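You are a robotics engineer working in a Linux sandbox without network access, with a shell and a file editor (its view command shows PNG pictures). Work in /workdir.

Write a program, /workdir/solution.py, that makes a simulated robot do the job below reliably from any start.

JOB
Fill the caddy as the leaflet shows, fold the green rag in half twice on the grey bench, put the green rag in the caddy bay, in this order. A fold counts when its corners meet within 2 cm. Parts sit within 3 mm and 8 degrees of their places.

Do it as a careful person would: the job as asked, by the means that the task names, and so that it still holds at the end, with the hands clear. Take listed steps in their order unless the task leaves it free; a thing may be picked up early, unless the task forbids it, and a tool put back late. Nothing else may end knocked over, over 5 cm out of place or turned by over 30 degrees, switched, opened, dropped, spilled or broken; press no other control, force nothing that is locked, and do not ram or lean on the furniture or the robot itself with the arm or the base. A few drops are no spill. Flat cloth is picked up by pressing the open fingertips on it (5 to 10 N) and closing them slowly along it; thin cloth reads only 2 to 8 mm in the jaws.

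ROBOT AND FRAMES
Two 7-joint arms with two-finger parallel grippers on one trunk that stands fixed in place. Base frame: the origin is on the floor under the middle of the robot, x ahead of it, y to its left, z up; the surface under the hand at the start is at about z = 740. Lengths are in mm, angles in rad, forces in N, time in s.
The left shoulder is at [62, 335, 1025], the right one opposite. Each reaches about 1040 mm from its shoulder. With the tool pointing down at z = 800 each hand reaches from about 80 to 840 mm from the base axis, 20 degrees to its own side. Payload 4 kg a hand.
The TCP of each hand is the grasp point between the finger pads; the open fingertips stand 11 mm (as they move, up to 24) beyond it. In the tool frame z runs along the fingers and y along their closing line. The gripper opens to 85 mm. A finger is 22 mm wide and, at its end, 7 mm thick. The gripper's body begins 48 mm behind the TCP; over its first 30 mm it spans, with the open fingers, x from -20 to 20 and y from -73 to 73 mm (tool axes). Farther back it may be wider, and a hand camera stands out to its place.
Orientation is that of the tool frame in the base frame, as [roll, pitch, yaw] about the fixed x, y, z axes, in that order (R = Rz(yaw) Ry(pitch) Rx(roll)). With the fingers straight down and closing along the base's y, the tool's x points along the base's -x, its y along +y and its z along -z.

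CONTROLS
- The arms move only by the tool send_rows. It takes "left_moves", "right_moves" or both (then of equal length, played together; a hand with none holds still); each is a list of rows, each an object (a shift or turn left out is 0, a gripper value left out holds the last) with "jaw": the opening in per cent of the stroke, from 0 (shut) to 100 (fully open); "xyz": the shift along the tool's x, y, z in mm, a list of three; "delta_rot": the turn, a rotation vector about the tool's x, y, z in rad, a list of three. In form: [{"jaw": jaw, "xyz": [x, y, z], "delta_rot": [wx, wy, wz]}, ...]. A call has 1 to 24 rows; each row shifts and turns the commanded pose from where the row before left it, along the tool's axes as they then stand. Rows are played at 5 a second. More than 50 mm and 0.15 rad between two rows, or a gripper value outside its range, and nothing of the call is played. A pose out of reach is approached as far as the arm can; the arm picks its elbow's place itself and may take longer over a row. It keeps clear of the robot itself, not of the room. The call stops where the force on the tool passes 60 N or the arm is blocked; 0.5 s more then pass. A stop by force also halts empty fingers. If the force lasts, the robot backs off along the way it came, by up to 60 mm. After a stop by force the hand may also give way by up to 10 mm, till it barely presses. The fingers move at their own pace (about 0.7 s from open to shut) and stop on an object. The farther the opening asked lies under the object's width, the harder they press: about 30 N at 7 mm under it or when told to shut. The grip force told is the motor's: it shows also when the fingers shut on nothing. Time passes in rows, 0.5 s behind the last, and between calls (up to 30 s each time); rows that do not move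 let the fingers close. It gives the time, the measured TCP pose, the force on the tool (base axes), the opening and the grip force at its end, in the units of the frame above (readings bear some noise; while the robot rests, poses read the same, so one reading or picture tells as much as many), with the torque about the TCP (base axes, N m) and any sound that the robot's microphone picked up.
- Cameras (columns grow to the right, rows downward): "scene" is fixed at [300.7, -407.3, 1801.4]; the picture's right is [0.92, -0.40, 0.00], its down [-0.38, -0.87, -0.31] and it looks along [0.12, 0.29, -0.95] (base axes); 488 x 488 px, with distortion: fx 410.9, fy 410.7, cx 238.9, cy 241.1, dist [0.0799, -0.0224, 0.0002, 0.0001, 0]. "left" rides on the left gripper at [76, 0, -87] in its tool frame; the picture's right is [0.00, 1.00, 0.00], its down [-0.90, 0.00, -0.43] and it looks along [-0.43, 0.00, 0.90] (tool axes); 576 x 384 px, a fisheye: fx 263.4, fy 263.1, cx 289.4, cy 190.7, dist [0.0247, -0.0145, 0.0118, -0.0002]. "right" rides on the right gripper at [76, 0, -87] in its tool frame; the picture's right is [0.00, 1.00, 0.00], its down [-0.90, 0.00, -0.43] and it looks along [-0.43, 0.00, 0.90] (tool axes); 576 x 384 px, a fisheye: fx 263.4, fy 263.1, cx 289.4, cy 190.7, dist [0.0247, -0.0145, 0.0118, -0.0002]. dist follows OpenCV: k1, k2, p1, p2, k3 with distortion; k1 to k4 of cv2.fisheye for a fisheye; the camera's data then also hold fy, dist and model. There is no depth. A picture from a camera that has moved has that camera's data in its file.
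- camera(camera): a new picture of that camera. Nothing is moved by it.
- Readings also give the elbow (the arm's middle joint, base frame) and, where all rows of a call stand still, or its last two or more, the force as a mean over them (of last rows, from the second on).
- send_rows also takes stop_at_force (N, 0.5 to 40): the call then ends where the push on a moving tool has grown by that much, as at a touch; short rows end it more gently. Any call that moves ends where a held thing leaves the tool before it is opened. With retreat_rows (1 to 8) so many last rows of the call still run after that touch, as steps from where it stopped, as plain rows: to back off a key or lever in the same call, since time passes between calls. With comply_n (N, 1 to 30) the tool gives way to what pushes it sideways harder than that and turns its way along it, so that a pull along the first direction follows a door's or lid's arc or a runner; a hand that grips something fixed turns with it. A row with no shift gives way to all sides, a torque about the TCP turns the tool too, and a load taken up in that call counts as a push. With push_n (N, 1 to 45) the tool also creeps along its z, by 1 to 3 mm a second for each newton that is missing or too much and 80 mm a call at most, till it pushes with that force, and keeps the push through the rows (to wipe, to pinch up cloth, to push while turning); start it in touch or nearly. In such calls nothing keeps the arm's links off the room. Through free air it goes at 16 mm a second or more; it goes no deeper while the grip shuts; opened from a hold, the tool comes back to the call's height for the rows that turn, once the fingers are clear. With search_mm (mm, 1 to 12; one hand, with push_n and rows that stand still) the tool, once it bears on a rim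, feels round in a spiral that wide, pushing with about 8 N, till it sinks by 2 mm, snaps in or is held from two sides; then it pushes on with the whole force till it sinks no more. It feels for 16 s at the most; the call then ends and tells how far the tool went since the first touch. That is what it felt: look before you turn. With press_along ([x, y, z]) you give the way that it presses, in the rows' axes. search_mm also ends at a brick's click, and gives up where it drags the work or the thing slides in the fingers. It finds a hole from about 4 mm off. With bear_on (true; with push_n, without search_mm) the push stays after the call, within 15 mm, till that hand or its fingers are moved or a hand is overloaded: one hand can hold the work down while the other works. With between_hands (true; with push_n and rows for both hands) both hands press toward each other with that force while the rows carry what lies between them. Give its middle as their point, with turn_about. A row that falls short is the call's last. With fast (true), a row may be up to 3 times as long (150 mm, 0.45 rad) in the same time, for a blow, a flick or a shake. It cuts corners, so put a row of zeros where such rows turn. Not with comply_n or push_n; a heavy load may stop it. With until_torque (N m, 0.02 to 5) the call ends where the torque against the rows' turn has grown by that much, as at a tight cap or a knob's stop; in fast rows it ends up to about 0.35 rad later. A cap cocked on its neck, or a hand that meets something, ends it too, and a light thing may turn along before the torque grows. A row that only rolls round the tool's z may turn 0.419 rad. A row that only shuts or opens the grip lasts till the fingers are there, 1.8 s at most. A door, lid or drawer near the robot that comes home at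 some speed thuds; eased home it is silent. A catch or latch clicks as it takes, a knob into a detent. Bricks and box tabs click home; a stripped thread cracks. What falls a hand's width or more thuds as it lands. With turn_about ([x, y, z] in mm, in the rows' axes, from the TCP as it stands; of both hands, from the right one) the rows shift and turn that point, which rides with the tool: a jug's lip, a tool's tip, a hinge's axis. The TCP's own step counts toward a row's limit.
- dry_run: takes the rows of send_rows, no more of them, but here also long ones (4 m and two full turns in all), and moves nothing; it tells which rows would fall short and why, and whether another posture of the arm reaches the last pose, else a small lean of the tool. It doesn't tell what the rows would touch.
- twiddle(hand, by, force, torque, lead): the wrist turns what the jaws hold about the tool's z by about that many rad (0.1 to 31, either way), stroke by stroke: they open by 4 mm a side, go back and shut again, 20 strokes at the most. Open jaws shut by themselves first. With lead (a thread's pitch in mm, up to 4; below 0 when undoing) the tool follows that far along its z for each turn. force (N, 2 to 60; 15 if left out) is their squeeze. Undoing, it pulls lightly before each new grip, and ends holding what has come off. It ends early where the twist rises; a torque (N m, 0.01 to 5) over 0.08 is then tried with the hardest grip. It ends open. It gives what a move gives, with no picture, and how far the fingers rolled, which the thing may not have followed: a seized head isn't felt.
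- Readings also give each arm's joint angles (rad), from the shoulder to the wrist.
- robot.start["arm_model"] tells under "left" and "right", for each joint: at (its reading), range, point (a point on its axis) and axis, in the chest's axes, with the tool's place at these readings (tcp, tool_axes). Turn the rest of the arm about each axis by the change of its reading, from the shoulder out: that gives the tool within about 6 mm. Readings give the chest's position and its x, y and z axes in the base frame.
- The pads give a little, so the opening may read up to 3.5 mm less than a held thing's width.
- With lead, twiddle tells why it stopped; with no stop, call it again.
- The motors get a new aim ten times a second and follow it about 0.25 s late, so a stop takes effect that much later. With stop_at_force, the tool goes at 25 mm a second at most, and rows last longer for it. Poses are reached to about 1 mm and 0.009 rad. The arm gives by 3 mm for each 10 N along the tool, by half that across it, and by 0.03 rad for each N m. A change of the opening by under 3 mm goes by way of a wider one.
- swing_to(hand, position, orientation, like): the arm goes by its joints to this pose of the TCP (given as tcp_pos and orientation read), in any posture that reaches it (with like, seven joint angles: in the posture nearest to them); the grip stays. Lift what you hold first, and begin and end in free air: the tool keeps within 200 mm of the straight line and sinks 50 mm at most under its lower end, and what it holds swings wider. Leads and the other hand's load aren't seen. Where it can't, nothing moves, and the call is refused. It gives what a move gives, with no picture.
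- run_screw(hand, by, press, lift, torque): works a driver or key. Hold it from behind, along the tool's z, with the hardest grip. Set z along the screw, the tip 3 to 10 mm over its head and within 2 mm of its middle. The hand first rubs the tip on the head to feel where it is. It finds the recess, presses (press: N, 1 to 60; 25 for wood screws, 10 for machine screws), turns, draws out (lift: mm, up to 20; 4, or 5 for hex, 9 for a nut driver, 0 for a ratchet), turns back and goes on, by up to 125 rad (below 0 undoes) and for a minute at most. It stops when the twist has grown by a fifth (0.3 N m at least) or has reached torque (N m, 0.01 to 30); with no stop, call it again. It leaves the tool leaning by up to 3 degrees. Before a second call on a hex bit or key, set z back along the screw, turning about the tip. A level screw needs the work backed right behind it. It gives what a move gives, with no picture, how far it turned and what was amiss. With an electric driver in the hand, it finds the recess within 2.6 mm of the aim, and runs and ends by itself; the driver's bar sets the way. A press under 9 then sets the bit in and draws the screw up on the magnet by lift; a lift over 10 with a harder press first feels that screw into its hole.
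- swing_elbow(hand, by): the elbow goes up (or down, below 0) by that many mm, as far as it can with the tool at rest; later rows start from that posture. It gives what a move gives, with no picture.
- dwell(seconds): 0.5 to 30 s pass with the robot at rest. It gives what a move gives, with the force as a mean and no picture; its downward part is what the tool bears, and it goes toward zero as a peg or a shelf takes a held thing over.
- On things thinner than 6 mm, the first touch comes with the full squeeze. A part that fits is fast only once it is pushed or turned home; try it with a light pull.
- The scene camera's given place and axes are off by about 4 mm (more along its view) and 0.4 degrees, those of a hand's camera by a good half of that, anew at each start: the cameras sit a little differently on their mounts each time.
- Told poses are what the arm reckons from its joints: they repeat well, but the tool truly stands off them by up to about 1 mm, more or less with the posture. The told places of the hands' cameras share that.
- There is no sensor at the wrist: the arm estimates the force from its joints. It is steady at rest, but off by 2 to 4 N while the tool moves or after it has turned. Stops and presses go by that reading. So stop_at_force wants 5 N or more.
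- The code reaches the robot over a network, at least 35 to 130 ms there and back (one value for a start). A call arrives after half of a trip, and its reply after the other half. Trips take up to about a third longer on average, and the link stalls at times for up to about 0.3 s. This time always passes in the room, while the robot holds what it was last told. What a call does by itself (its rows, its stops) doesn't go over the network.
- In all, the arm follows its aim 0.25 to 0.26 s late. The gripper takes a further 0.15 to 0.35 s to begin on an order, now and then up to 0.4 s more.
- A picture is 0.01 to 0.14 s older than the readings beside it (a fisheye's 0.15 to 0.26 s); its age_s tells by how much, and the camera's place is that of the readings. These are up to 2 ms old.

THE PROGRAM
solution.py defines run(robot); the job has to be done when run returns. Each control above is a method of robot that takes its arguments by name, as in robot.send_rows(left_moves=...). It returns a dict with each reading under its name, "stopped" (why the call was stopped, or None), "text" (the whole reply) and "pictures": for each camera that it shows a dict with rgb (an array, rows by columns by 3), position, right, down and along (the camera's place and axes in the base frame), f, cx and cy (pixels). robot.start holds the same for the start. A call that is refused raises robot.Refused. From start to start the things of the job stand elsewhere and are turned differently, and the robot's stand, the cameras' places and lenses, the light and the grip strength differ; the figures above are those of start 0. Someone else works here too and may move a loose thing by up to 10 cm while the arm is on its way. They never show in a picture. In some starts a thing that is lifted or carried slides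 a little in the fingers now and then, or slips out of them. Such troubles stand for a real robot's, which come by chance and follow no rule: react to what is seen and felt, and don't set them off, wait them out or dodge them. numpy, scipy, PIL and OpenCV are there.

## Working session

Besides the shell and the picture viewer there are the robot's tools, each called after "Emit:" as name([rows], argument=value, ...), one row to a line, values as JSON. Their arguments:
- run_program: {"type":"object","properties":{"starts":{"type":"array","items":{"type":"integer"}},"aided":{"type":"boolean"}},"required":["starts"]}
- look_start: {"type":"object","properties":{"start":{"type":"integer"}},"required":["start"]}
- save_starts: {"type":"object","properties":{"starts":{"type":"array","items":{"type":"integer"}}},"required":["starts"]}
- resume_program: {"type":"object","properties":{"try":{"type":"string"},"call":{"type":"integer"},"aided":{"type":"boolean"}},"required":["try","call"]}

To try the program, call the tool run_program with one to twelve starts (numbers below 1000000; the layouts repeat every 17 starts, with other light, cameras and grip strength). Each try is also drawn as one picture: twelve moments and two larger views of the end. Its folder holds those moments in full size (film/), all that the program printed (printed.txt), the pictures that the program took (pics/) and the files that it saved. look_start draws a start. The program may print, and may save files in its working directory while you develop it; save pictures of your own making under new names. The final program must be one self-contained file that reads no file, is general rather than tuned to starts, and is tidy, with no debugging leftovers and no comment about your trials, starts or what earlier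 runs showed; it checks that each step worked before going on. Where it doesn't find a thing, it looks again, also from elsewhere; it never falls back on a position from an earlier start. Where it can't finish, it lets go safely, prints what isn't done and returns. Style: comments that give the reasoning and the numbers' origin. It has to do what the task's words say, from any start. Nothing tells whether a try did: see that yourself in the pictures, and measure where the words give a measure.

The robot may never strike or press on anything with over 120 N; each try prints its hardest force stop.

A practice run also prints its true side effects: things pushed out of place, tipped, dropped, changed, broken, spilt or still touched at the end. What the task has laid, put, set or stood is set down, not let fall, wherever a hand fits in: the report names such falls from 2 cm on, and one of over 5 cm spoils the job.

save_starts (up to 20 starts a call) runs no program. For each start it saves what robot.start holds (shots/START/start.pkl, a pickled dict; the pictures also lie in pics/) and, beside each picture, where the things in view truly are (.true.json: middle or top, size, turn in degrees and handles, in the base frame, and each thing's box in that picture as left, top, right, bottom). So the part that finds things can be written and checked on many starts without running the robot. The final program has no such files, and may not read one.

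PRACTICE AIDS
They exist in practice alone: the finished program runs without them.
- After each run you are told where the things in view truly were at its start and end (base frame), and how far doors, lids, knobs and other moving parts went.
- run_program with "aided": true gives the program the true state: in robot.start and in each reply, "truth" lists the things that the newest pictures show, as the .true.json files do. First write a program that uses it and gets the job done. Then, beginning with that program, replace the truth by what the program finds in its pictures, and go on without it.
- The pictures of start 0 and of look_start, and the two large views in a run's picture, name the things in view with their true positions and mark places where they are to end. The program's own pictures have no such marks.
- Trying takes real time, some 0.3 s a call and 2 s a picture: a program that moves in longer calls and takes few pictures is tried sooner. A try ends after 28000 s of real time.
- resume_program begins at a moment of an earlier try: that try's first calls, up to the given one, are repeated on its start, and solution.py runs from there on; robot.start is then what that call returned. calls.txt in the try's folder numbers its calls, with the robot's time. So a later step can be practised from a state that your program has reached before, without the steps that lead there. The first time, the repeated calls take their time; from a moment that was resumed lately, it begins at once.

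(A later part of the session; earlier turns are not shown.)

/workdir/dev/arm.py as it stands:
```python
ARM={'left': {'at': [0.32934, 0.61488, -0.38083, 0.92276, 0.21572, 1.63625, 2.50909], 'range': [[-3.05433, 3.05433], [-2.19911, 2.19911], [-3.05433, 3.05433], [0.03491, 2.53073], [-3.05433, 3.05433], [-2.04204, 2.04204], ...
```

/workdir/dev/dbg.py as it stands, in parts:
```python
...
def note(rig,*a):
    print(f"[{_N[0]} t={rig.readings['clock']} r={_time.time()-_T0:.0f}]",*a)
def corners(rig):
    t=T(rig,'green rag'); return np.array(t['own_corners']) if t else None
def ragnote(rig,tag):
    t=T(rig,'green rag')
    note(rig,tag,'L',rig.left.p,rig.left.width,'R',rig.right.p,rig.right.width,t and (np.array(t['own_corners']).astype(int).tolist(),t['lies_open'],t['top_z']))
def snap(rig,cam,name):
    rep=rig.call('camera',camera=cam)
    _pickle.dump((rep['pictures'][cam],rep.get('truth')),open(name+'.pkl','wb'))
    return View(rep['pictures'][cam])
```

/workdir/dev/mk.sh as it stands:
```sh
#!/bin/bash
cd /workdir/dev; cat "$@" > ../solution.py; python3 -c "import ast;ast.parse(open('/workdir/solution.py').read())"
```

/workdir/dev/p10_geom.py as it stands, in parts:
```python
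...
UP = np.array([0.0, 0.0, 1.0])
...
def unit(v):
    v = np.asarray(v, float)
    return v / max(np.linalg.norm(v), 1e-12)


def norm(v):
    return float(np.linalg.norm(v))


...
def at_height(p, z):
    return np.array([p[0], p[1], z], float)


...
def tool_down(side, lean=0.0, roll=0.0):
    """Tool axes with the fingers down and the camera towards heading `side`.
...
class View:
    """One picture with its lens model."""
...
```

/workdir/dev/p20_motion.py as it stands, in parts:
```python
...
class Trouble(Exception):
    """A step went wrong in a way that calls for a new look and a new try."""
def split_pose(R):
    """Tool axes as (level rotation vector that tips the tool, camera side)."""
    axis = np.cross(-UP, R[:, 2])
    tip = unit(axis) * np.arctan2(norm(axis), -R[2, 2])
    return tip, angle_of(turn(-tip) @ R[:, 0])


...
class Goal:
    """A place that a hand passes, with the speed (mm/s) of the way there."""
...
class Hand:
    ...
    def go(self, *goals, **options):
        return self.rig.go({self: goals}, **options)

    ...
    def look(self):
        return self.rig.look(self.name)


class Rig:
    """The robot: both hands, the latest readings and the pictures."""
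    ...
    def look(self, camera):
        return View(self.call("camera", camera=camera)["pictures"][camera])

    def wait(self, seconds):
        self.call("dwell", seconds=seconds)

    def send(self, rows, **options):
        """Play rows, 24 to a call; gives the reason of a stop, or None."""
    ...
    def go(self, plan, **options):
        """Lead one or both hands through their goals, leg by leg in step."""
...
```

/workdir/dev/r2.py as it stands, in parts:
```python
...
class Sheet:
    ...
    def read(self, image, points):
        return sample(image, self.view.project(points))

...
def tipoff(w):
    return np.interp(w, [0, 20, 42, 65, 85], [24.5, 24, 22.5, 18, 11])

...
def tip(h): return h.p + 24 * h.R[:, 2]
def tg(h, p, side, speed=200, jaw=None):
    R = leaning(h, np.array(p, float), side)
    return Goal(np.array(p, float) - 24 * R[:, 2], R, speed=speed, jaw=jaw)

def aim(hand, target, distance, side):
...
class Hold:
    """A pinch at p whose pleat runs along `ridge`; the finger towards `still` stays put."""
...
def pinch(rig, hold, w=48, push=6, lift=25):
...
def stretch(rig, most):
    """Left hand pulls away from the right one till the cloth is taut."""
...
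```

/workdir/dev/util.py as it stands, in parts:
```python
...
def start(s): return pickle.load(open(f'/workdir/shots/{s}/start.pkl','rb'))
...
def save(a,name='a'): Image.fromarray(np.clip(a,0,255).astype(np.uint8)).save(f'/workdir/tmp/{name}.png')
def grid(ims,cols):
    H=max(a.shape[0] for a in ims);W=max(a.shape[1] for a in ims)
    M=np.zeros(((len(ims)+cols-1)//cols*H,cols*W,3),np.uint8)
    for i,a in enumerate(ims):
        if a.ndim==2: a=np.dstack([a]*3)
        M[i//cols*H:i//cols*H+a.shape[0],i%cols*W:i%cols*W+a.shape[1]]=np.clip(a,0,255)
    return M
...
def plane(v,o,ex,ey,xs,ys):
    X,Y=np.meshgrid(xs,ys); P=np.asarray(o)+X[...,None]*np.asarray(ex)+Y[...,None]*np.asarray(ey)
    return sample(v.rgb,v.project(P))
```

View /workdir/tmp/m.png

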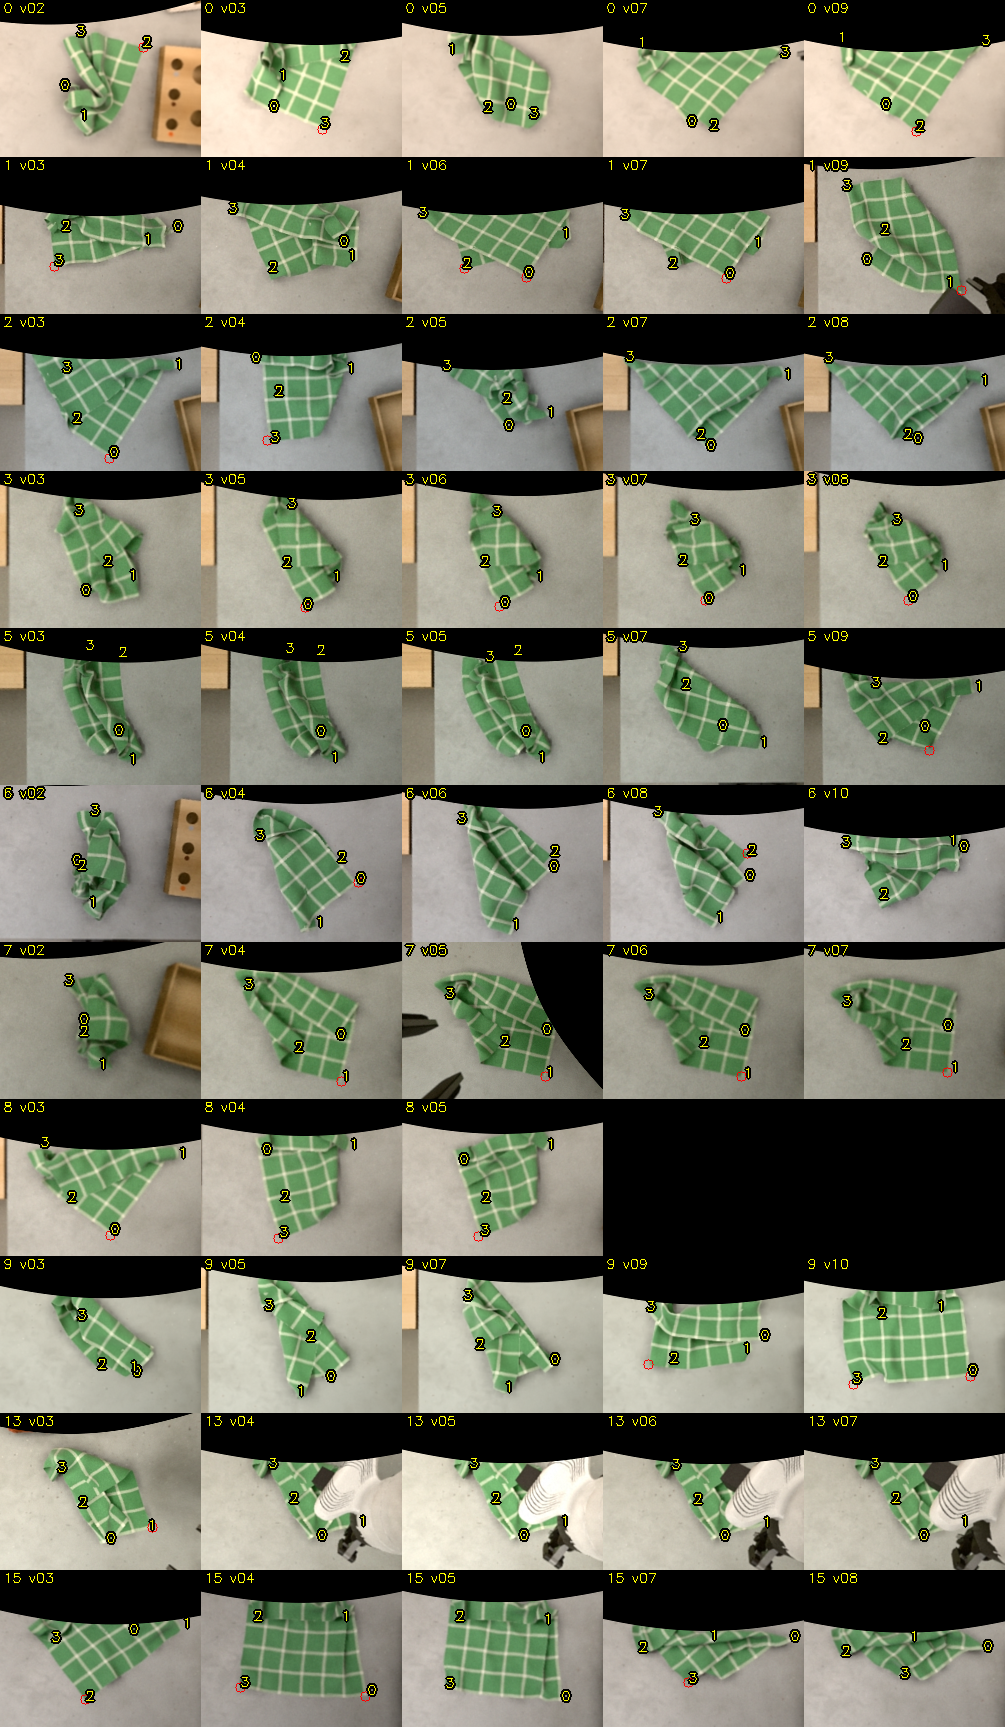

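```bash
cd /workdir; grep -v -e UNEASY -e POSTURE runs/014_start15/out.txt | cut -c1-260 | head -42; sed -n 1,200p runs/014_start15/calls.txt | cut -c1-80 | sed -n '50,75p'
```

```text
[3 t=7.1 r=4] area 360.0 -19.30554620708226 550.0
[5 t=9.1 r=7] v01start L [ 505.5  111.  1121.1] 85.2 R [ 449.7 -300.3 1079.6] 85.2 ([[556, 240, 746], [454, 213, 743], [617, 201, 762], [638, 213, 741]], 0.25, 797.0)
[10 t=26.8 r=32] PINCH left lean 0.00 still False w 5.6 2.7 corner 2 [  7.6   0.2 -11.7] L [631.4 199.4 790.3] 2.7 R [ 449.8 -300.2 1079.6] 85.2 ([[557, 256, 748], [454, 213, 743], [626, 194, 778], [636, 216, 741]], 0.24, 797.0)
[13 t=35.0 r=52] hang L [ 404.4  100.  1182.7] 2.4 R [ 449.8 -300.2 1079.6] 85.2 ([[393, 58, 923], [469, 116, 887], [416, 100, 1173], [391, 112, 1128]], 0.11, 1176.0)
[16 t=42.2 r=73] v02tail L [703.7 320.7 782.1] 2.4 R [462.8 136.4 990.6] 85.2 ([[563, 137, 746], [529, 186, 741], [762, 331, 743], [676, 329, 741]], 0.32, 774.0)
[20 t=52.7 r=99] PINCH right lean 0.05 still False w 2.4 2.4 corner 1 [-33.  -12.6  24.7] L [703.8 320.6 782. ] 2.4 R [571.  188.1 792.3] 2.4 ([[559, 143, 764], [538, 186, 742], [762, 331, 743], [676, 329, 741]], 0.29, 784.0)
[23 t=64.2 r=132] stretched 309 True F [-1.7 -3.7 -0.5] [2.8 3.8 1.6] L [ 427.5  443.8 1083.5] 2.7 R [ 425.3  134.3 1085.3] 2.4 ([[480, 234, 956], [417, 98, 1039], [409, 308, 924], [414, 431, 1031]], 0.31, 1074.0)
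[25 t=66.9 r=138] hung L [ 405.7  367.1 1083.3] 2.7 R [ 405.1   63.7 1084.7] 2.4 ([[468, 160, 956], [396, 27, 1038], [390, 235, 919], [394, 355, 1029]], 0.29, 1074.0)
[26 t=70.7 r=151] laid L [694.6 368.4 781.3] 2.7 R [691.8  62.2 779.5] 2.4 ([[689, 144, 742], [668, 36, 741], [545, 258, 741], [672, 354, 742]], 0.43, 773.0)
[31 t=80.6 r=166] v03 L [ 504.6  214.9 1119.8] 49.6 R [ 449.5 -219.4 1060.2] 50.3 ([[691, 171, 743], [706, 50, 741], [539, 273, 741], [674, 351, 743]], 0.49, 774.0)
[31 t=80.6 r=167] corners [([539.0, 273.0], 0.61, [0.2, 0.2], 266, 206)] area 0.38
[31 t=80.6 r=167] plan (np.float64(237.46636091720578), False) [571.2 255.5 740. ] [689.2  99.  740. ]
[35 t=88.7 r=178] PINCH left lean 0.00 still True w 2.4 2.4 corner 2 [-16.5 -16.7   8.6] L [584.1 236.6 773.6] 2.4 R [ 449.6 -219.3 1060.3] 50.3 ([[691, 171, 743], [706, 50, 741], [561, 241, 741], [670, 347, 745]], 0.45, 774.0)
[39 t=102.4 r=204] PINCH right lean 0.15 still True w 2.4 2.4 corner 1 [-25.6  30.6  10.5] L [584.  236.2 773.9] 2.4 R [672.2 116.6 778.9] 2.4 ([[690, 172, 743], [675, 80, 741], [561, 240, 741], [669, 345, 745]], 0.43, 774.0)
[42 t=107.9 r=216] stretched 171 True F [-1.  -2.5  0.2] [3.4 2.6 4.1] L [ 424.6  307.  1084.2] 2.4 R [ 424.3  135.7 1084.3] 2.4 ([[460, 93, 821], [397, 127, 1027], [408, 321, 1047], [446, 356, 839]], 0.19, 1077.0)
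[44 t=110.3 r=219] hung L [ 405.6  297.8 1083.5] 2.4 R [ 405.   132.8 1084. ] 2.4 ([[438, 85, 821], [378, 124, 1027], [389, 312, 1046], [428, 351, 839]], 0.19, 1077.0)
[45 t=114.8 r=229] laid L [695.1 298.  780.7] 2.4 R [690.2 129.  779.1] 2.4 ([[502, 62, 741], [674, 134, 747], [679, 312, 743], [521, 353, 750]], 0.68, 774.0)
[50 t=123.9 r=237] v04 L [ 505.7  215.6 1120.8] 50.0 R [ 449.5 -219.3 1060. ] 50.0 ([[502, 62, 741], [674, 120, 761], [674, 324, 743], [521, 353, 750]], 0.69, 776.0)
[50 t=123.9 r=237] corners [([499.0, 67.0], 0.51, [0.45, 0.51], 202, 284), ([519.0, 354.0], 0.53, [0.59, 0.25], 280, 184)] area 0.62
[50 t=123.9 r=238] plan (np.float64(997.8715665365994), True) [527.9 320.5 740. ] [511.  102.7 740. ]
[54 t=132.6 r=248] PINCH left lean 0.00 still True w 3.6 2.4 corner 3 [ -7.2 -18.8   6.2] L [524.4 296.8 775.2] 2.4 R [ 449.6 -219.4 1060.1] 50.0 ([[501, 64, 741], [674, 122, 762], [669, 322, 743], [518, 316, 745]], 0.65, 777.0)
[58 t=140.8 r=263] PINCH right lean 0.00 still True w 1.5 1.5 corner 0 [-29.2  22.9  12.2] L [524.6 296.6 775.4] 2.4 R [505.5 125.6 777.2] 1.5 ([[482, 97, 741], [663, 123, 762], [669, 322, 743], [518, 315, 745]], 0.61, 778.0)
[63 t=148.9 r=269] v05 L [ 505.8  215.3 1120.5] 50.3 R [ 450.9 -218.1 1061. ] 50.3 ([[487, 78, 742], [664, 121, 762], [671, 323, 743], [515, 346, 744]], 0.67, 777.0)
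[63 t=148.9 r=269] corners [] area 0.6
[67 t=163.8 r=291] PINCH left lean 0.00 still False w 5.6 3.2 corner 2 [-4.  -0.9  0.5] L [688.7 307.7 787.5] 3.2 R [ 450.7 -218.  1061.2] 50.3 ([[490, 78, 741], [664, 170, 742], [685, 306, 763], [528, 363, 749]], 0.66, 782.0)
[69 t=170.0 r=303] hang L [ 406.8   99.1 1182.4] 3.2 R [ 450.7 -218.  1061.2] 50.3 ([[404, 89, 829], [411, 88, 927], [403, 100, 1159], [449, 122, 983]], 0.14, 1177.0)
[72 t=178.2 r=322] v06tail L [702.2 321.1 780.5] 3.2 R [463.  135.8 993.3] 50.3 ([[460, 160, 750], [559, 179, 743], [698, 322, 756], [587, 224, 754]], 0.38, 780.0)
[76 t=205.8 r=373] PINCH right lean 0.00 still False w 2.0 2.0 corner 0 [-44.5  -6.1   5.5] L [702.1 321.1 780.4] 3.2 R [493.5 189.5 789.5] 2.0 ([[458, 162, 760], [557, 185, 745], [698, 322, 756], [587, 226, 757]], 0.34, 780.0)
[79 t=213.5 r=392] stretched 302 True F [-1.  -3.7 -0.7] [2.  2.8 3.1] L [ 425.   405.5 1084.1] 3.6 R [ 424.7  102.8 1082.5] 2.0 ([[418, 58, 1052], [505, 262, 940], [422, 406, 1060], [426, 294, 925]], 0.19, 1078.0)
[81 t=216.0 r=397] hung L [ 405.2  363.9 1083.2] 3.6 R [ 404.7   67.2 1084.2] 2.0 ([[399, 23, 1054], [483, 222, 934], [402, 365, 1060], [407, 255, 924]], 0.19, 1077.0)
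[82 t=219.8 r=408] laid L [695.2 362.7 780.8] 3.2 R [691.1  66.9 778.7] 2.0 ([[688, 25, 745], [692, 215, 741], [692, 364, 757], [590, 262, 753]], 0.31, 775.0)
[87 t=228.0 r=417] v07 L [ 504.9  216.3 1120.4] 50.0 R [ 449.3 -217.8 1061.8] 50.3 ([[690, 23, 750], [693, 209, 741], [665, 373, 741], [593, 257, 750]], 0.34, 770.0)
[87 t=228.0 r=418] corners [([593.0, 258.0], 0.53, [0.5, 0.17], 40, 94)] area 0.29
[87 t=228.0 r=418] plan (np.float64(17.890699604967217), False) [619.9 240.2 740. ] [682.7  89.5 740. ]
[91 t=236.5 r=431] PINCH left lean 0.00 still True w 2.4 2.4 corner 3 [ -8.4 -18.4   7. ] L [637.  224.3 775. ] 2.4 R [ 449.5 -217.7 1061.8] 50.3 ([[698, 22, 754], [695, 207, 741], [659, 366, 741], [618, 231, 744]], 0.31, 773.0)
[95 t=245.2 r=448] PINCH right lean 0.15 still True w 0.9 0.9 corner 0 [-38.   63.   -2.9] L [637.1 224.2 775.2] 2.4 R [667.9 108.7 778.5] 0.9 ([[671, 37, 752], [694, 208, 741], [659, 366, 741], [618, 231, 746]], 0.3, 773.0)
[100 t=258.6 r=458] v08 L [ 506.2  216.4 1121.8] 50.3 R [ 451.6 -220.2 1059.3] 49.6 ([[671, 37, 753], [695, 208, 741], [659, 365, 741], [610, 228, 749]], 0.32, 773.0)
50 124.0 s camera
51 127.2 s send_rows
52 130.6 s send_rows
53 131.8 s send_rows
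54 132.6 s send_rows
55 136.1 s send_rows
56 139.3 s send_rows
57 140.0 s send_rows
58 140.8 s send_rows
59 142.3 s send_rows
60 143.7 s send_rows
61 147.0 s send_rows
62 148.9 s send_rows
63 148.9 s camera
64 152.4 s send_rows
65 161.6 s send_rows
66 163.0 s send_rows
67 163.8 s send_rows
68 168.7 s send_rows
69 170.0 s dwell
70 175.1 s send_rows
71 178.2 s send_rows
72 178.2 s camera
73 184.1 s send_rows
74 203.4 s send_rows
75 205.1 s send_rows
```

```bash
cd /workdir; cat > dev/e10.py <<'E'
def top(rig,target,tag,dist=500,side=0.0):
    rig.left.go(aim(rig.left,at_height(target,740),dist,side)); v=snap(rig,'left',tag); ragnote(rig,tag); return v
def park(rig):
    R=rig.right; R.go(Goal(at_height(R.p,max(R.p[2],950))),Goal([450,-200,1060],tool_down(0.5)))
def both(rig,x,yc,z,span,speed=200):
    return (tg(rig.left,[x,yc+span/2,z],np.pi/2,speed),tg(rig.right,[x,yc-span/2,z],np.pi/2,speed))
def go2(rig,*pairs): return rig.go({rig.left:[p[0] for p in pairs],rig.right:[p[1] for p in pairs]})
def edge(rig):
    c=corners(rig); i=np.argsort(c[:,0])[:2]; a,b=c[i[np.argsort(-c[i,1])]]; a[2]=b[2]=740
    e=unit(a-b); n=np.cross(e,UP); return a,b,e,n
def two(rig,d,inset,x0,yc,tag,extra=0):
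    L,R=rig.left,rig.right
    a,b,e,n=edge(rig)
    for h,p in((L,a+d*n-inset*e),(R,b+d*n+inset*e)):
        if not pinch(rig,Hold(h,p,e),lift=8): raise Trouble('miss')
    span=norm(tip(L)-tip(R)); hang=max(d,294-d)-24
    rig.go({h:[Goal(h.p+UP*110)] for h in (L,R)})
    go2(rig,both(rig,x0,yc,740+hang+50,span-10))
    span=stretch(rig,300)-7
    go2(rig,both(rig,x0-20,yc,740+hang+40,span)); rig.wait(1); ragnote(rig,'hung'); snap(rig,'scene',tag+'hung')
    go2(rig,both(rig,x0-10,yc,740+hang+15,span,120),both(rig,x0+hang+30+extra,yc,752,span,120)); ragnote(rig,'laid')
    rig.send({h:[{'jaw':30}] for h in (L,R)})
    rig.go({h:[Goal(h.p+X*45+UP*3,speed=80),Goal(h.p+X*45+UP*130)] for h in (L,R)})
    park(rig); top(rig,[x0+hang/2+30,yc],tag)
def run(robot):
    robot.start.setdefault('arm_model',ARM)
    rig=Rig(robot)
    try:
        rig.wait(0.5); rig.left.look()
        two(rig,33,18,385,215,'v1')
        two(rig,147,22,420,215,'v2')
    except Trouble as e: note(rig,'TROUBLE',e)
E
cat dev/arm.py | cut -c1-100; dev/mk.sh p10_geom.py p20_motion.py dbg.py arm.py r2.py e10.py
```

```text
ARM={'left': {'at': [0.32934, 0.61488, -0.38083, 0.92276, 0.21572, 1.63625, 2.50909], 'range': [[-3.
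```

Emit:
resume_program(try="014_start15", call=49, aided=true)

```text
start 15: the program ran to its end; ended at 190 s after 30 calls; force stops 0; side effects: paint rag is still touched; picture: runs/015_start15/film.png
truly, at the start (base frame, mm): paint caddy middle [530.0, -130.0, 757.0], turned 178.0 degrees; orange dropper bottle middle [611.0, -354.0, 779.0], turned 115.0 degrees; brown dropper bottle middle [606.0, -607.0, 779.0], turned 170.0 degrees; grey dropper bottle middle [417.0, -558.0, 779.0], turned 130.0 degrees; yellow pigment jar middle [669.0, -472.0, 761.0], turned -139.0 degrees; white rinsing cup middle [393.0, -398.0, 768.0], turned 77.0 degrees; red stippling brush middle [510.0, -435.0, 818.0], turned -90.0 degrees; green rag middle [539.0, 184.0, 759.0], its own corners [[556.0, 240.0, 746.0], [454.0, 213.0, 743.0], [617.0, 201.0, 762.0], [638.0, 213.0, 741.0]], 25% lying open; grey bench top [775.0, -70.0, 740.0], turned -90.0 degrees; caddy bay top [468.0, -128.0, 746.0], turned 178.0 degrees; bottle board middle [515.0, -435.0, 753.0], turned -90.0 degrees; paint caddy leaflet middle [853.0, -194.0, 873.0], turned -90.0 degrees
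truly, at the end (base frame, mm): paint caddy middle [530.0, -130.0, 757.0], turned 178.0 degrees; orange dropper bottle middle [611.0, -354.0, 779.0], turned 115.0 degrees; brown dropper bottle middle [606.0, -607.0, 779.0], turned 170.0 degrees; yellow pigment jar middle [669.0, -472.0, 761.0], turned -139.0 degrees; white rinsing cup middle [393.0, -398.0, 768.0], turned 77.0 degrees; red stippling brush middle [510.0, -435.0, 818.0], turned -90.0 degrees; green rag middle [563.0, 229.0, 743.0], its own corners [[640.0, 78.0, 748.0], [417.0, 94.0, 745.0], [452.0, 389.0, 741.0], [626.0, 348.0, 761.0]], 82% lying open; caddy bay top [468.0, -128.0, 746.0], turned 178.0 degrees; paint caddy leaflet middle [853.0, -194.0, 873.0], turned -90.0 degrees; orange t-shirt middle [972.0, 428.0, 784.0], its own corners (two of the hem, then the upper outer ends) [[878.0, 420.0, 743.0], [982.0, 447.0, 742.0], [891.0, 299.0, 752.0], [903.0, 488.0, 741.0]], the middle of its top edge [1082.0, 396.0, 745.0], 12% lying open; rusty roadside barrier middle [705.0, 763.0, 752.0], turned -86.0 degrees
```

```bash
cd /workdir; cut -c1-260 runs/015_start15/out.txt; ls runs/015_start15
```

```text
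[6 t=135.7 r=244] PINCH left lean 0.00 still False w 3.2 2.4 corner 3 [  3.6 -26.4   6.3] L [552.1 333.7 771.3] 2.4 R [ 449.9 -219.2 1060.1] 50.0 ([[500, 67, 741], [665, 166, 742], [644, 347, 743], [526, 339, 741]], 0.65, 773.0)
[10 t=149.9 r=269] PINCH right lean 0.00 still False w 2.4 2.4 corner 0 [-12.6 -15.7   6.6] L [552.2 333.8 771.4] 2.4 R [536.4  77.5 771.6] 2.4 ([[520, 66, 741], [659, 167, 745], [643, 346, 743], [526, 339, 741]], 0.64, 765.0)
[13 t=156.2 r=283] stretched 275 True F [ 0.6 -1.3 -1.2] [2.9 3.9 2.9] L [ 386.4  373.2 1050.6] 2.4 R [ 383.4   97.6 1051.9] 2.4 ([[375, 91, 1011], [401, 107, 788], [401, 394, 792], [367, 370, 1008]], 0.08, 1044.0)
[15 t=158.7 r=287] hung L [ 364.8  349.9 1041. ] 2.4 R [ 365.9   78.7 1040.7] 2.4 ([[356, 72, 1000], [384, 87, 777], [378, 376, 782], [345, 348, 999]], 0.09, 1033.0)
[17 t=163.8 r=299] laid L [652.  348.6 776.6] 2.4 R [649.1  79.6 775.1] 2.4 ([[633, 74, 746], [418, 83, 746], [428, 380, 741], [627, 345, 742]], 0.82, 769.0)
   UNEASY right (-1.0, array([689.,  80., 778.]), array([ 0., -0.,  0.]), np.float64(1.57))
   [call 19] ['right hand out of reach, approached as far as the arm can: row 3 (row 3: joint 4 at its end (1 is at the shoulder); short by 8.0 mm and 0.0 rad)']
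   UNEASY right (-1.0, array([687.,  79., 796.]), array([ 0., -0.,  0.]), np.float64(1.57))
   [call 20] ['right hand out of reach, approached as far as the arm can: row 2 (row 2: joint 4 at its end (1 is at the shoulder); short by 43.0 mm and 0.0 rad)']
[22 t=173.5 r=311] v1 L [ 506.2  214.6 1150.7] 25.7 R [685.   78.  820.6] 25.7 ([[639, 75, 747], [418, 83, 746], [428, 379, 741], [642, 344, 759]], 0.88, 760.0)
[26 t=183.9 r=323] PINCH left lean 0.00 still False w 2.4 2.4 corner 3 [ -2.3  52.  -14.9] L [574.1 352.  770.1] 2.4 R [684.9  78.  820.7] 25.7 ([[640, 78, 748], [417, 94, 745], [452, 389, 741], [626, 348, 761]], 0.82, 764.0)
   UNEASY right (-1.0, array([685.,  78., 828.]), array([ 0. , -0.1,  0. ]), np.float64(1.57))
   [call 27] ['right hand out of reach, approached as far as the arm can: row 1 (row 1: joint 4 at its end (1 is at the shoulder); short by 13.0 mm and 0.0 rad)']
   UNEASY right (-1.0, array([684.,  77., 843.]), array([ 0. , -0.1,  0. ]), np.float64(1.57))
[30 t=190.3 r=334] PINCH right lean 0.00 still False w 0.0 0.0 corner 0 [ -0.9 -44.3  74.7] L [574.1 352.  770.2] 2.4 R [682.9  76.6 846.6] 0.0 ([[640, 78, 748], [417, 94, 745], [452, 389, 741], [626, 348, 761]], 0.82, 764.0)
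[30 t=190.3 r=334] TROUBLE miss
calls.txt
film
film.png
log.jsonl
out.txt
pics
printed.txt
solution.py
v1.pkl
v1hung.pkl
```

View /workdir/runs/015_start15/film.png

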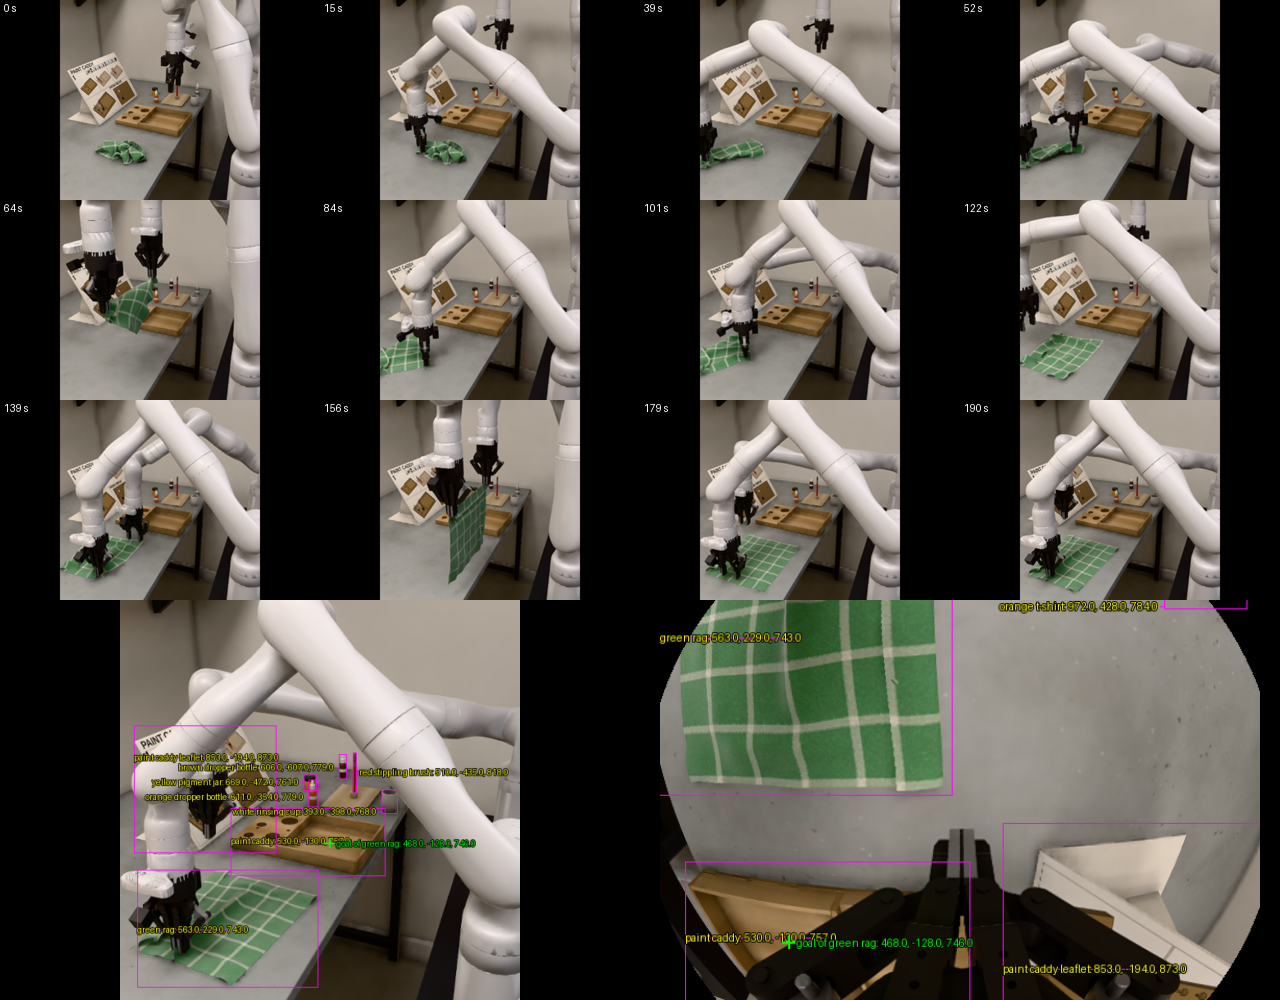

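```bash
cd /workdir; sed -n '64,70p' runs/015_start15/calls.txt; cat > dev/e10.py <<'E'
def top(rig,target,tag,dist=500,side=0.0):
    rig.left.go(aim(rig.left,at_height(target,740),dist,side)); v=snap(rig,'left',tag); ragnote(rig,tag); return v
def side(h): return split_pose(h.R)[1]
def park(rig):
    R=rig.right; R.go(tg(R,at_height(tip(R),930),side(R)),Goal([450,-200,1060],tool_down(0.5)))
def both(rig,x,yc,z,span,speed=200):
    return (tg(rig.left,[x,yc+span/2,z],np.pi/2,speed),tg(rig.right,[x,yc-span/2,z],np.pi/2,speed))
def go2(rig,*pairs): return rig.go({rig.left:[p[0] for p in pairs],rig.right:[p[1] for p in pairs]})
def edge(rig):
    c=corners(rig); i=np.argsort(c[:,0])[:2]; a,b=c[i[np.argsort(-c[i,1])]]; a[2]=b[2]=740
    e=unit(a-b); n=np.cross(e,UP); return a,b,e,n
def pinch2(rig,holds,w=48,push=6):
    tcp={k.hand:k.p+UP*(3+11*abs(k.R[2,0]))-k.R[:,2]*tipoff(w) for k in holds}
    rig.go({k.hand:[tg(k.hand,k.p+UP*130,split_pose(k.R)[1],jaw=w),Goal(tcp[k.hand]+UP*14,k.R),Goal(tcp[k.hand]+UP*2,k.R,speed=50)] for k in holds})
    rows=[{'jaw':100*w/85}]*3+[{'jaw':100*j/85} for j in list(np.linspace(w,0,9)[1:])+[0,0]]
    rig.send({k.hand:rows for k in holds},push_n=push); ragnote(rig,'closed')
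    rig.go({k.hand:[tg(k.hand,tip(k.hand)+UP*30,side(k.hand),80)] for k in holds}); ragnote(rig,'lifted')
def run(robot):
    robot.start.setdefault('arm_model',ARM)
    rig=Rig(robot); L,R=rig.left,rig.right
    try:
        rig.go({h:[tg(h,tip(h)+X*45+UP*3,side(h),80),tg(h,tip(h)+X*45+UP*130,side(h))] for h in (L,R)})
        park(rig); top(rig,[540,220],'v1')
        a,b,e,n=edge(rig); d=149; inset=22; x0=430; yc=215
        pinch2(rig,[Hold(L,a+d*n-inset*e,e),Hold(R,b+d*n+inset*e,e)])
        span=norm(tip(L)-tip(R)); hang=125
        rig.go({h:[tg(h,at_height(tip(h),900),side(h),120)] for h in (L,R)}); ragnote(rig,'up')
        go2(rig,both(rig,x0-20,yc,740+hang+50,span))
        span=stretch(rig,300)-7
        go2(rig,both(rig,x0-20,yc,740+hang+40,span)); rig.wait(1); ragnote(rig,'hung')
        go2(rig,both(rig,x0-10,yc,740+hang+15,span,120),both(rig,x0+hang+30,yc,750,span,120)); ragnote(rig,'laid')
        rig.send({h:[{'jaw':30}] for h in (L,R)})
        rig.go({h:[tg(h,tip(h)+X*45,side(h),80),tg(h,tip(h)+X*45+UP*130,side(h))] for h in (L,R)})
        park(rig); top(rig,[520,215],'v2',400)
    except Trouble as e: note(rig,'TROUBLE',e)
E
dev/mk.sh p10_geom.py p20_motion.py dbg.py arm.py r2.py e10.py
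```

```text
64 158.7 s dwell
65 158.7 s camera
66 163.8 s send_rows
67 165.3 s send_rows
68 167.6 s send_rows
69 170.3 s send_rows
70 173.5 s send_rows
```

Emit:
resume_program(try="015_start15", call=67, aided=true)

```text
start 15: the program ran to its end; ended at 215 s after 18 calls; force stops 0; side effects: none; picture: runs/016_start15/film.png
truly, at the start (base frame, mm): paint caddy middle [530.0, -130.0, 757.0], turned 178.0 degrees; orange dropper bottle middle [611.0, -354.0, 779.0], turned 115.0 degrees; brown dropper bottle middle [606.0, -607.0, 779.0], turned 170.0 degrees; grey dropper bottle middle [417.0, -558.0, 779.0], turned 130.0 degrees; yellow pigment jar middle [669.0, -472.0, 761.0], turned -139.0 degrees; white rinsing cup middle [393.0, -398.0, 768.0], turned 77.0 degrees; red stippling brush middle [510.0, -435.0, 818.0], turned -90.0 degrees; green rag middle [539.0, 184.0, 759.0], its own corners [[556.0, 240.0, 746.0], [454.0, 213.0, 743.0], [617.0, 201.0, 762.0], [638.0, 213.0, 741.0]], 25% lying open; grey bench top [775.0, -70.0, 740.0], turned -90.0 degrees; caddy bay top [468.0, -128.0, 746.0], turned 178.0 degrees; bottle board middle [515.0, -435.0, 753.0], turned -90.0 degrees; paint caddy leaflet middle [853.0, -194.0, 873.0], turned -90.0 degrees
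truly, at the end (base frame, mm): paint caddy middle [530.0, -130.0, 757.0], turned 178.0 degrees; orange dropper bottle middle [611.0, -354.0, 779.0], turned 115.0 degrees; brown dropper bottle middle [606.0, -607.0, 779.0], turned 170.0 degrees; grey dropper bottle middle [417.0, -558.0, 779.0], turned 130.0 degrees; yellow pigment jar middle [669.0, -472.0, 761.0], turned -139.0 degrees; white rinsing cup middle [393.0, -398.0, 768.0], turned 77.0 degrees; red stippling brush middle [510.0, -435.0, 818.0], turned -90.0 degrees; green rag middle [529.0, 213.0, 743.0], its own corners [[464.0, 64.0, 741.0], [460.0, 66.0, 749.0], [459.0, 361.0, 741.0], [467.0, 356.0, 741.0]], 51% lying open; grey bench top [775.0, -70.0, 740.0], turned -90.0 degrees; caddy bay top [468.0, -128.0, 746.0], turned 178.0 degrees; bottle board middle [515.0, -435.0, 753.0], turned -90.0 degrees
```

```bash
cd /workdir; cut -c1-260 runs/016_start15/out.txt; python3 - <<'E'
import sys; sys.path.insert(0,'dev')
from util import *
ims=[]
for n in('v1','v2'):
    p,t=pickle.load(open(f'runs/016_start15/{n}.pkl','rb')); v=View(p)
    ims.append(plane(v,[540,220,742],[0,-1,0],[-1,0,0],np.arange(-200,200,.8),np.arange(-180,180,.8)))
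save(grid(ims,2),'m')
E
```

```text
[4 t=173.6 r=94] v1 L [ 513.4  220.1 1151.2] 25.7 R [ 449.  -200.4 1059.4] 25.7 ([[639, 75, 747], [418, 83, 746], [428, 379, 741], [642, 345, 759]], 0.88, 759.0)
[6 t=193.3 r=132] closed L [576.  352.8 766.2] 2.4 R [569.  100.9 765.7] 2.4 ([[621, 75, 748], [438, 84, 746], [451, 381, 741], [625, 346, 759]], 0.75, 759.0)
[7 t=194.4 r=136] lifted L [575.  352.7 792.7] 2.4 R [568.7 100.6 795.4] 2.4 ([[615, 76, 748], [450, 82, 746], [457, 377, 741], [619, 346, 758]], 0.7, 789.0)
[8 t=196.9 r=143] up L [574.8 352.7 923.1] 2.4 R [569.5  99.7 923.3] 2.4 ([[580, 77, 770], [571, 80, 770], [583, 373, 770], [583, 365, 772]], 0.09, 917.0)
[10 t=200.7 r=154] stretched 259 True F [ 1.1 -3.8 -0.3] [2.4 2.7 3.9] L [410.7 351.9 938.9] 2.4 R [409.8  92.4 939.4] 2.4 ([[426, 73, 787], [417, 78, 786], [419, 369, 787], [418, 361, 789]], 0.08, 933.0)
[12 t=203.0 r=161] hung L [410.2 342.3 929.8] 2.4 R [410.   87.6 929.1] 2.4 ([[424, 66, 775], [413, 69, 775], [416, 362, 776], [415, 355, 779]], 0.09, 923.0)
[13 t=205.8 r=169] laid L [584.4 341.2 773.3] 2.4 R [585.   88.1 774.6] 2.4 ([[463, 64, 741], [456, 66, 749], [456, 361, 741], [467, 356, 742]], 0.49, 768.0)
[18 t=215.2 r=180] v2 L [ 483.2  215.2 1050.8] 25.7 R [ 450.2 -200.3 1059.1] 25.7 ([[464, 64, 741], [460, 66, 749], [459, 361, 741], [467, 356, 741]], 0.51, 755.0)
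```

View /workdir/tmp/m.png

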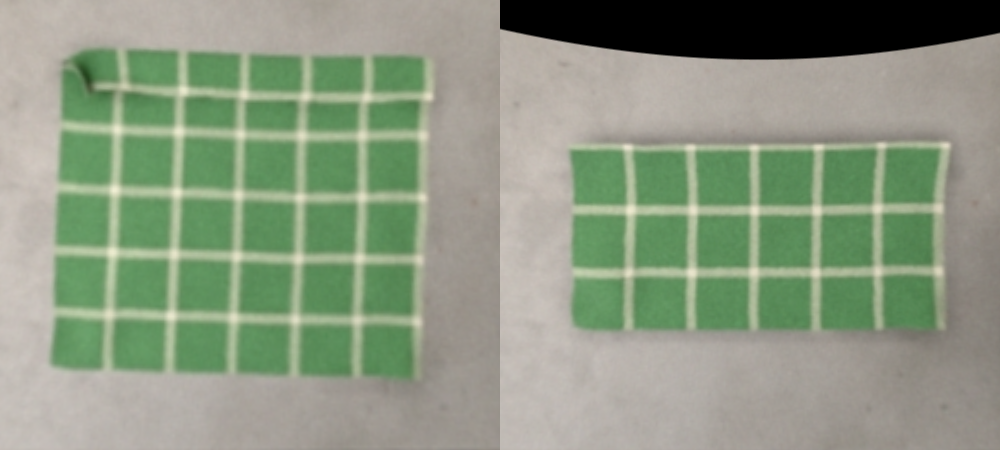

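```bash
cd /workdir; tail -4 runs/016_start15/calls.txt; python3 - <<'E'
s=open('dev/e10.py').read()
s=s[:s.index('def run(')]
open('dev/e10b.py','w').write(s)
E
cat > dev/e11.py <<'E'
def run(robot):
    robot.start.setdefault('arm_model',ARM)
    rig=Rig(robot); L,R=rig.left,rig.right
    try:
        p=np.array([535,212,740.]); s=0.0
        pinch2(rig,[Hold(L,p,X)])
        L.go(tg(L,at_height(p,900),s,100)); rig.wait(1); ragnote(rig,'up')
        R.go(aim(R,at_height(p,820),330,0.9)); snap(rig,'right','v1'); R.go(Goal([450,-200,1060],tool_down(0.5)))
        L.go(tg(L,at_height(p-Y*30,740+140),s,120),tg(L,at_height(p+Y*135,752),s,120)); ragnote(rig,'laid')
        rig.send({L:[{'jaw':30}]})
        L.go(tg(L,tip(L)+Y*45,s,80),tg(L,tip(L)+Y*45+UP*130,s))
        top(rig,[535,280],'v2',350)
    except Trouble as e: note(rig,'TROUBLE',e)
E
dev/mk.sh p10_geom.py p20_motion.py dbg.py arm.py r2.py e10b.py e11.py
```

```text
82 209.1 s send_rows
83 212.1 s send_rows
84 215.2 s send_rows
85 215.3 s camera
```

Emit:
resume_program(try="016_start15", call=84, aided=true)

```text
start 15: the program ran to its end; ended at 246 s after 13 calls; force stops 0; side effects: none; picture: runs/017_start15/film.png
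truly, at the start (base frame, mm): paint caddy middle [530.0, -130.0, 757.0], turned 178.0 degrees; orange dropper bottle middle [611.0, -354.0, 779.0], turned 115.0 degrees; brown dropper bottle middle [606.0, -607.0, 779.0], turned 170.0 degrees; grey dropper bottle middle [417.0, -558.0, 779.0], turned 130.0 degrees; yellow pigment jar middle [669.0, -472.0, 761.0], turned -139.0 degrees; white rinsing cup middle [393.0, -398.0, 768.0], turned 77.0 degrees; red stippling brush middle [510.0, -435.0, 818.0], turned -90.0 degrees; green rag middle [539.0, 184.0, 759.0], its own corners [[556.0, 240.0, 746.0], [454.0, 213.0, 743.0], [617.0, 201.0, 762.0], [638.0, 213.0, 741.0]], 25% lying open; grey bench top [775.0, -70.0, 740.0], turned -90.0 degrees; caddy bay top [468.0, -128.0, 746.0], turned 178.0 degrees; bottle board middle [515.0, -435.0, 753.0], turned -90.0 degrees; paint caddy leaflet middle [853.0, -194.0, 873.0], turned -90.0 degrees
truly, at the end (base frame, mm): paint caddy middle [530.0, -130.0, 757.0], turned 178.0 degrees; orange dropper bottle middle [611.0, -354.0, 779.0], turned 115.0 degrees; brown dropper bottle middle [606.0, -607.0, 779.0], turned 170.0 degrees; grey dropper bottle middle [417.0, -558.0, 779.0], turned 130.0 degrees; yellow pigment jar middle [669.0, -472.0, 761.0], turned -139.0 degrees; white rinsing cup middle [393.0, -398.0, 768.0], turned 77.0 degrees; red stippling brush middle [510.0, -435.0, 818.0], turned -90.0 degrees; green rag middle [528.0, 296.0, 745.0], its own corners [[460.0, 222.0, 743.0], [460.0, 226.0, 747.0], [451.0, 240.0, 745.0], [469.0, 223.0, 741.0]], 28% lying open; grey bench top [775.0, -70.0, 740.0], turned -90.0 degrees; caddy bay top [468.0, -128.0, 746.0], turned 178.0 degrees; bottle board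 middle [515.0, -435.0, 753.0], turned -90.0 degrees
```

```bash
cd /workdir; cut -c1-260 runs/017_start15/out.txt; python3 - <<'E'
import sys; sys.path.insert(0,'dev')
from util import *
ims=[]
p,t=pickle.load(open(f'runs/017_start15/v1.pkl','rb')); ims.append(p['rgb'])
for n in('v2',):
    p,t=pickle.load(open(f'runs/017_start15/{n}.pkl','rb')); v=View(p)
    ims.append(plane(v,[535,280,742],[0,-1,0],[-1,0,0],np.arange(-130,130,.6),np.arange(-115,115,.6)))
save(grid(ims,2),'m')
E
```

```text
[2 t=227.5 r=130] closed L [535.4 212.  766.6] 6.0 R [ 450.2 -200.2 1059.4] 25.7 ([[467, 81, 741], [463, 83, 749], [460, 341, 741], [467, 337, 741]], 0.45, 766.0)
[3 t=229.0 r=134] lifted L [534.6 212.5 793.4] 4.4 R [ 450.3 -200.1 1059.3] 25.7 ([[465, 89, 741], [461, 91, 749], [460, 336, 741], [467, 332, 741]], 0.43, 789.0)
[5 t=232.7 r=144] up L [534.2 212.  924.2] 4.4 R [ 450.3 -200.1 1059.3] 25.7 ([[463, 208, 766], [465, 201, 771], [453, 217, 774], [471, 220, 770]], 0.07, 919.0)
   [call 6] ['right hand out of reach, approached as far as the arm can: row 8 (row 8: the arm would meet the other arm; short by 23.0 mm and 0.017 rad)']
[9 t=240.4 r=168] laid L [534.9 346.9 778.3] 4.8 R [ 449.9 -199.5 1059.5] 25.7 ([[460, 217, 742], [461, 217, 748], [451, 240, 744], [469, 223, 741]], 0.24, 772.0)
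[13 t=245.6 r=177] v2 L [ 492.8  279.7 1001.3] 25.7 R [ 449.9 -199.3 1059.4] 25.7 ([[460, 222, 743], [460, 226, 747], [451, 240, 745], [469, 223, 741]], 0.28, 771.0)
```

View /workdir/tmp/m.png

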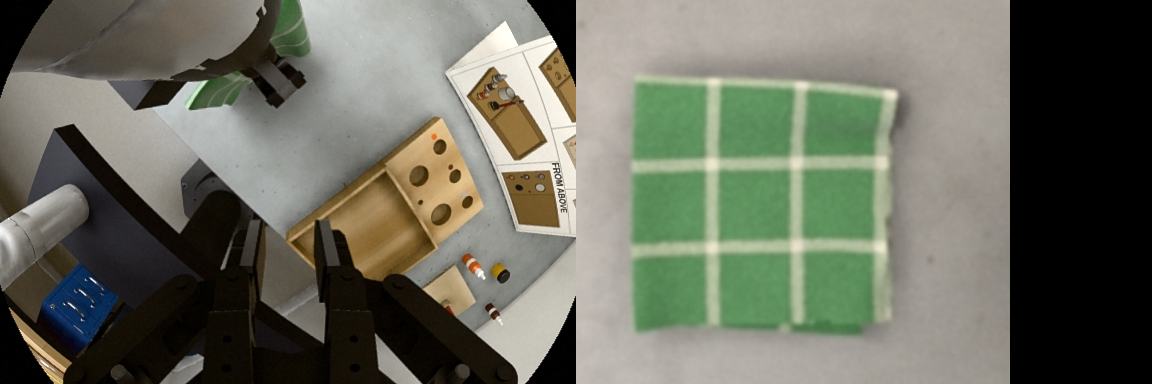

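```bash
cd /workdir; cat > dev/e11.py <<'E'
def spread4(rig):
    c=corners(rig); d=np.linalg.norm(c[:,None,:2]-c[None,:,:2],axis=2)
    return f"max {d.max():.0f} rel {(c-c.mean(0))[:,:2].round().astype(int).tolist()} z {c[:,2].astype(int).tolist()}"
def run(robot):
    robot.start.setdefault('arm_model',ARM)
    rig=Rig(robot); L,R=rig.left,rig.right
    try:
        p=np.array([535,212,740.]); s=0.0
        pinch2(rig,[Hold(L,p,X)])
        V={'A':[(0,140,120),(165,12,120)],
           'B':[(0,140,120),(30,118,120),(80,118,120),(215,12,120)],
           'C':[(0,140,120),(260,12,120)],
           'D':[(0,140,240),(60,120,240),(220,12,240)],
           'E':[(0,140,120),(165,12,120),(235,12,120)],
           'F':[(0,136,60),(90,112,60),(210,12,60)]}
        for sg in (1,-1):
          for k,path in V.items():
            o=np.array([535,260-sg*135,740.])
            L.go(tg(L,at_height(tip(L),900),s,150),tg(L,at_height(o-sg*Y*10,895),s,200)); rig.wait(1); a=spread4(rig)
            L.go(*[tg(L,o+sg*Y*d+UP*z,s,v) for d,z,v in path]); note(rig,k,sg,a,'->',spread4(rig),L.width)
    except Trouble as e: note(rig,'TROUBLE',e)
E
dev/mk.sh p10_geom.py p20_motion.py dbg.py arm.py r2.py e10b.py e11.py
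```

```text
(no output)
```

Emit:
resume_program(try="016_start15", call=84, aided=true)

```text
start 15: the program ran to its end; ended at 317 s after 39 calls; force stops 0; side effects: paint rag is still touched; picture: runs/018_start15/film.png
truly, at the start (base frame, mm): paint caddy middle [530.0, -130.0, 757.0], turned 178.0 degrees; orange dropper bottle middle [611.0, -354.0, 779.0], turned 115.0 degrees; brown dropper bottle middle [606.0, -607.0, 779.0], turned 170.0 degrees; grey dropper bottle middle [417.0, -558.0, 779.0], turned 130.0 degrees; yellow pigment jar middle [669.0, -472.0, 761.0], turned -139.0 degrees; white rinsing cup middle [393.0, -398.0, 768.0], turned 77.0 degrees; red stippling brush middle [510.0, -435.0, 818.0], turned -90.0 degrees; green rag middle [539.0, 184.0, 759.0], its own corners [[556.0, 240.0, 746.0], [454.0, 213.0, 743.0], [617.0, 201.0, 762.0], [638.0, 213.0, 741.0]], 25% lying open; grey bench top [775.0, -70.0, 740.0], turned -90.0 degrees; caddy bay top [468.0, -128.0, 746.0], turned 178.0 degrees; bottle board middle [515.0, -435.0, 753.0], turned -90.0 degrees; paint caddy leaflet middle [853.0, -194.0, 873.0], turned -90.0 degrees
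truly, at the end (base frame, mm): paint caddy middle [530.0, -130.0, 757.0], turned 178.0 degrees; orange dropper bottle middle [611.0, -354.0, 779.0], turned 115.0 degrees; brown dropper bottle middle [606.0, -607.0, 779.0], turned 170.0 degrees; grey dropper bottle middle [417.0, -558.0, 779.0], turned 130.0 degrees; yellow pigment jar middle [669.0, -472.0, 761.0], turned -139.0 degrees; white rinsing cup middle [393.0, -398.0, 768.0], turned 77.0 degrees; red stippling brush middle [510.0, -435.0, 818.0], turned -90.0 degrees; green rag middle [548.0, 243.0, 748.0], its own corners [[500.0, 326.0, 741.0], [493.0, 311.0, 741.0], [475.0, 316.0, 741.0], [542.0, 322.0, 758.0]], 27% lying open; grey bench top [775.0, -70.0, 740.0], turned -90.0 degrees; caddy bay top [468.0, -128.0, 746.0], turned 178.0 degrees; bottle board middle [515.0, -435.0, 753.0], turned -90.0 degrees
```

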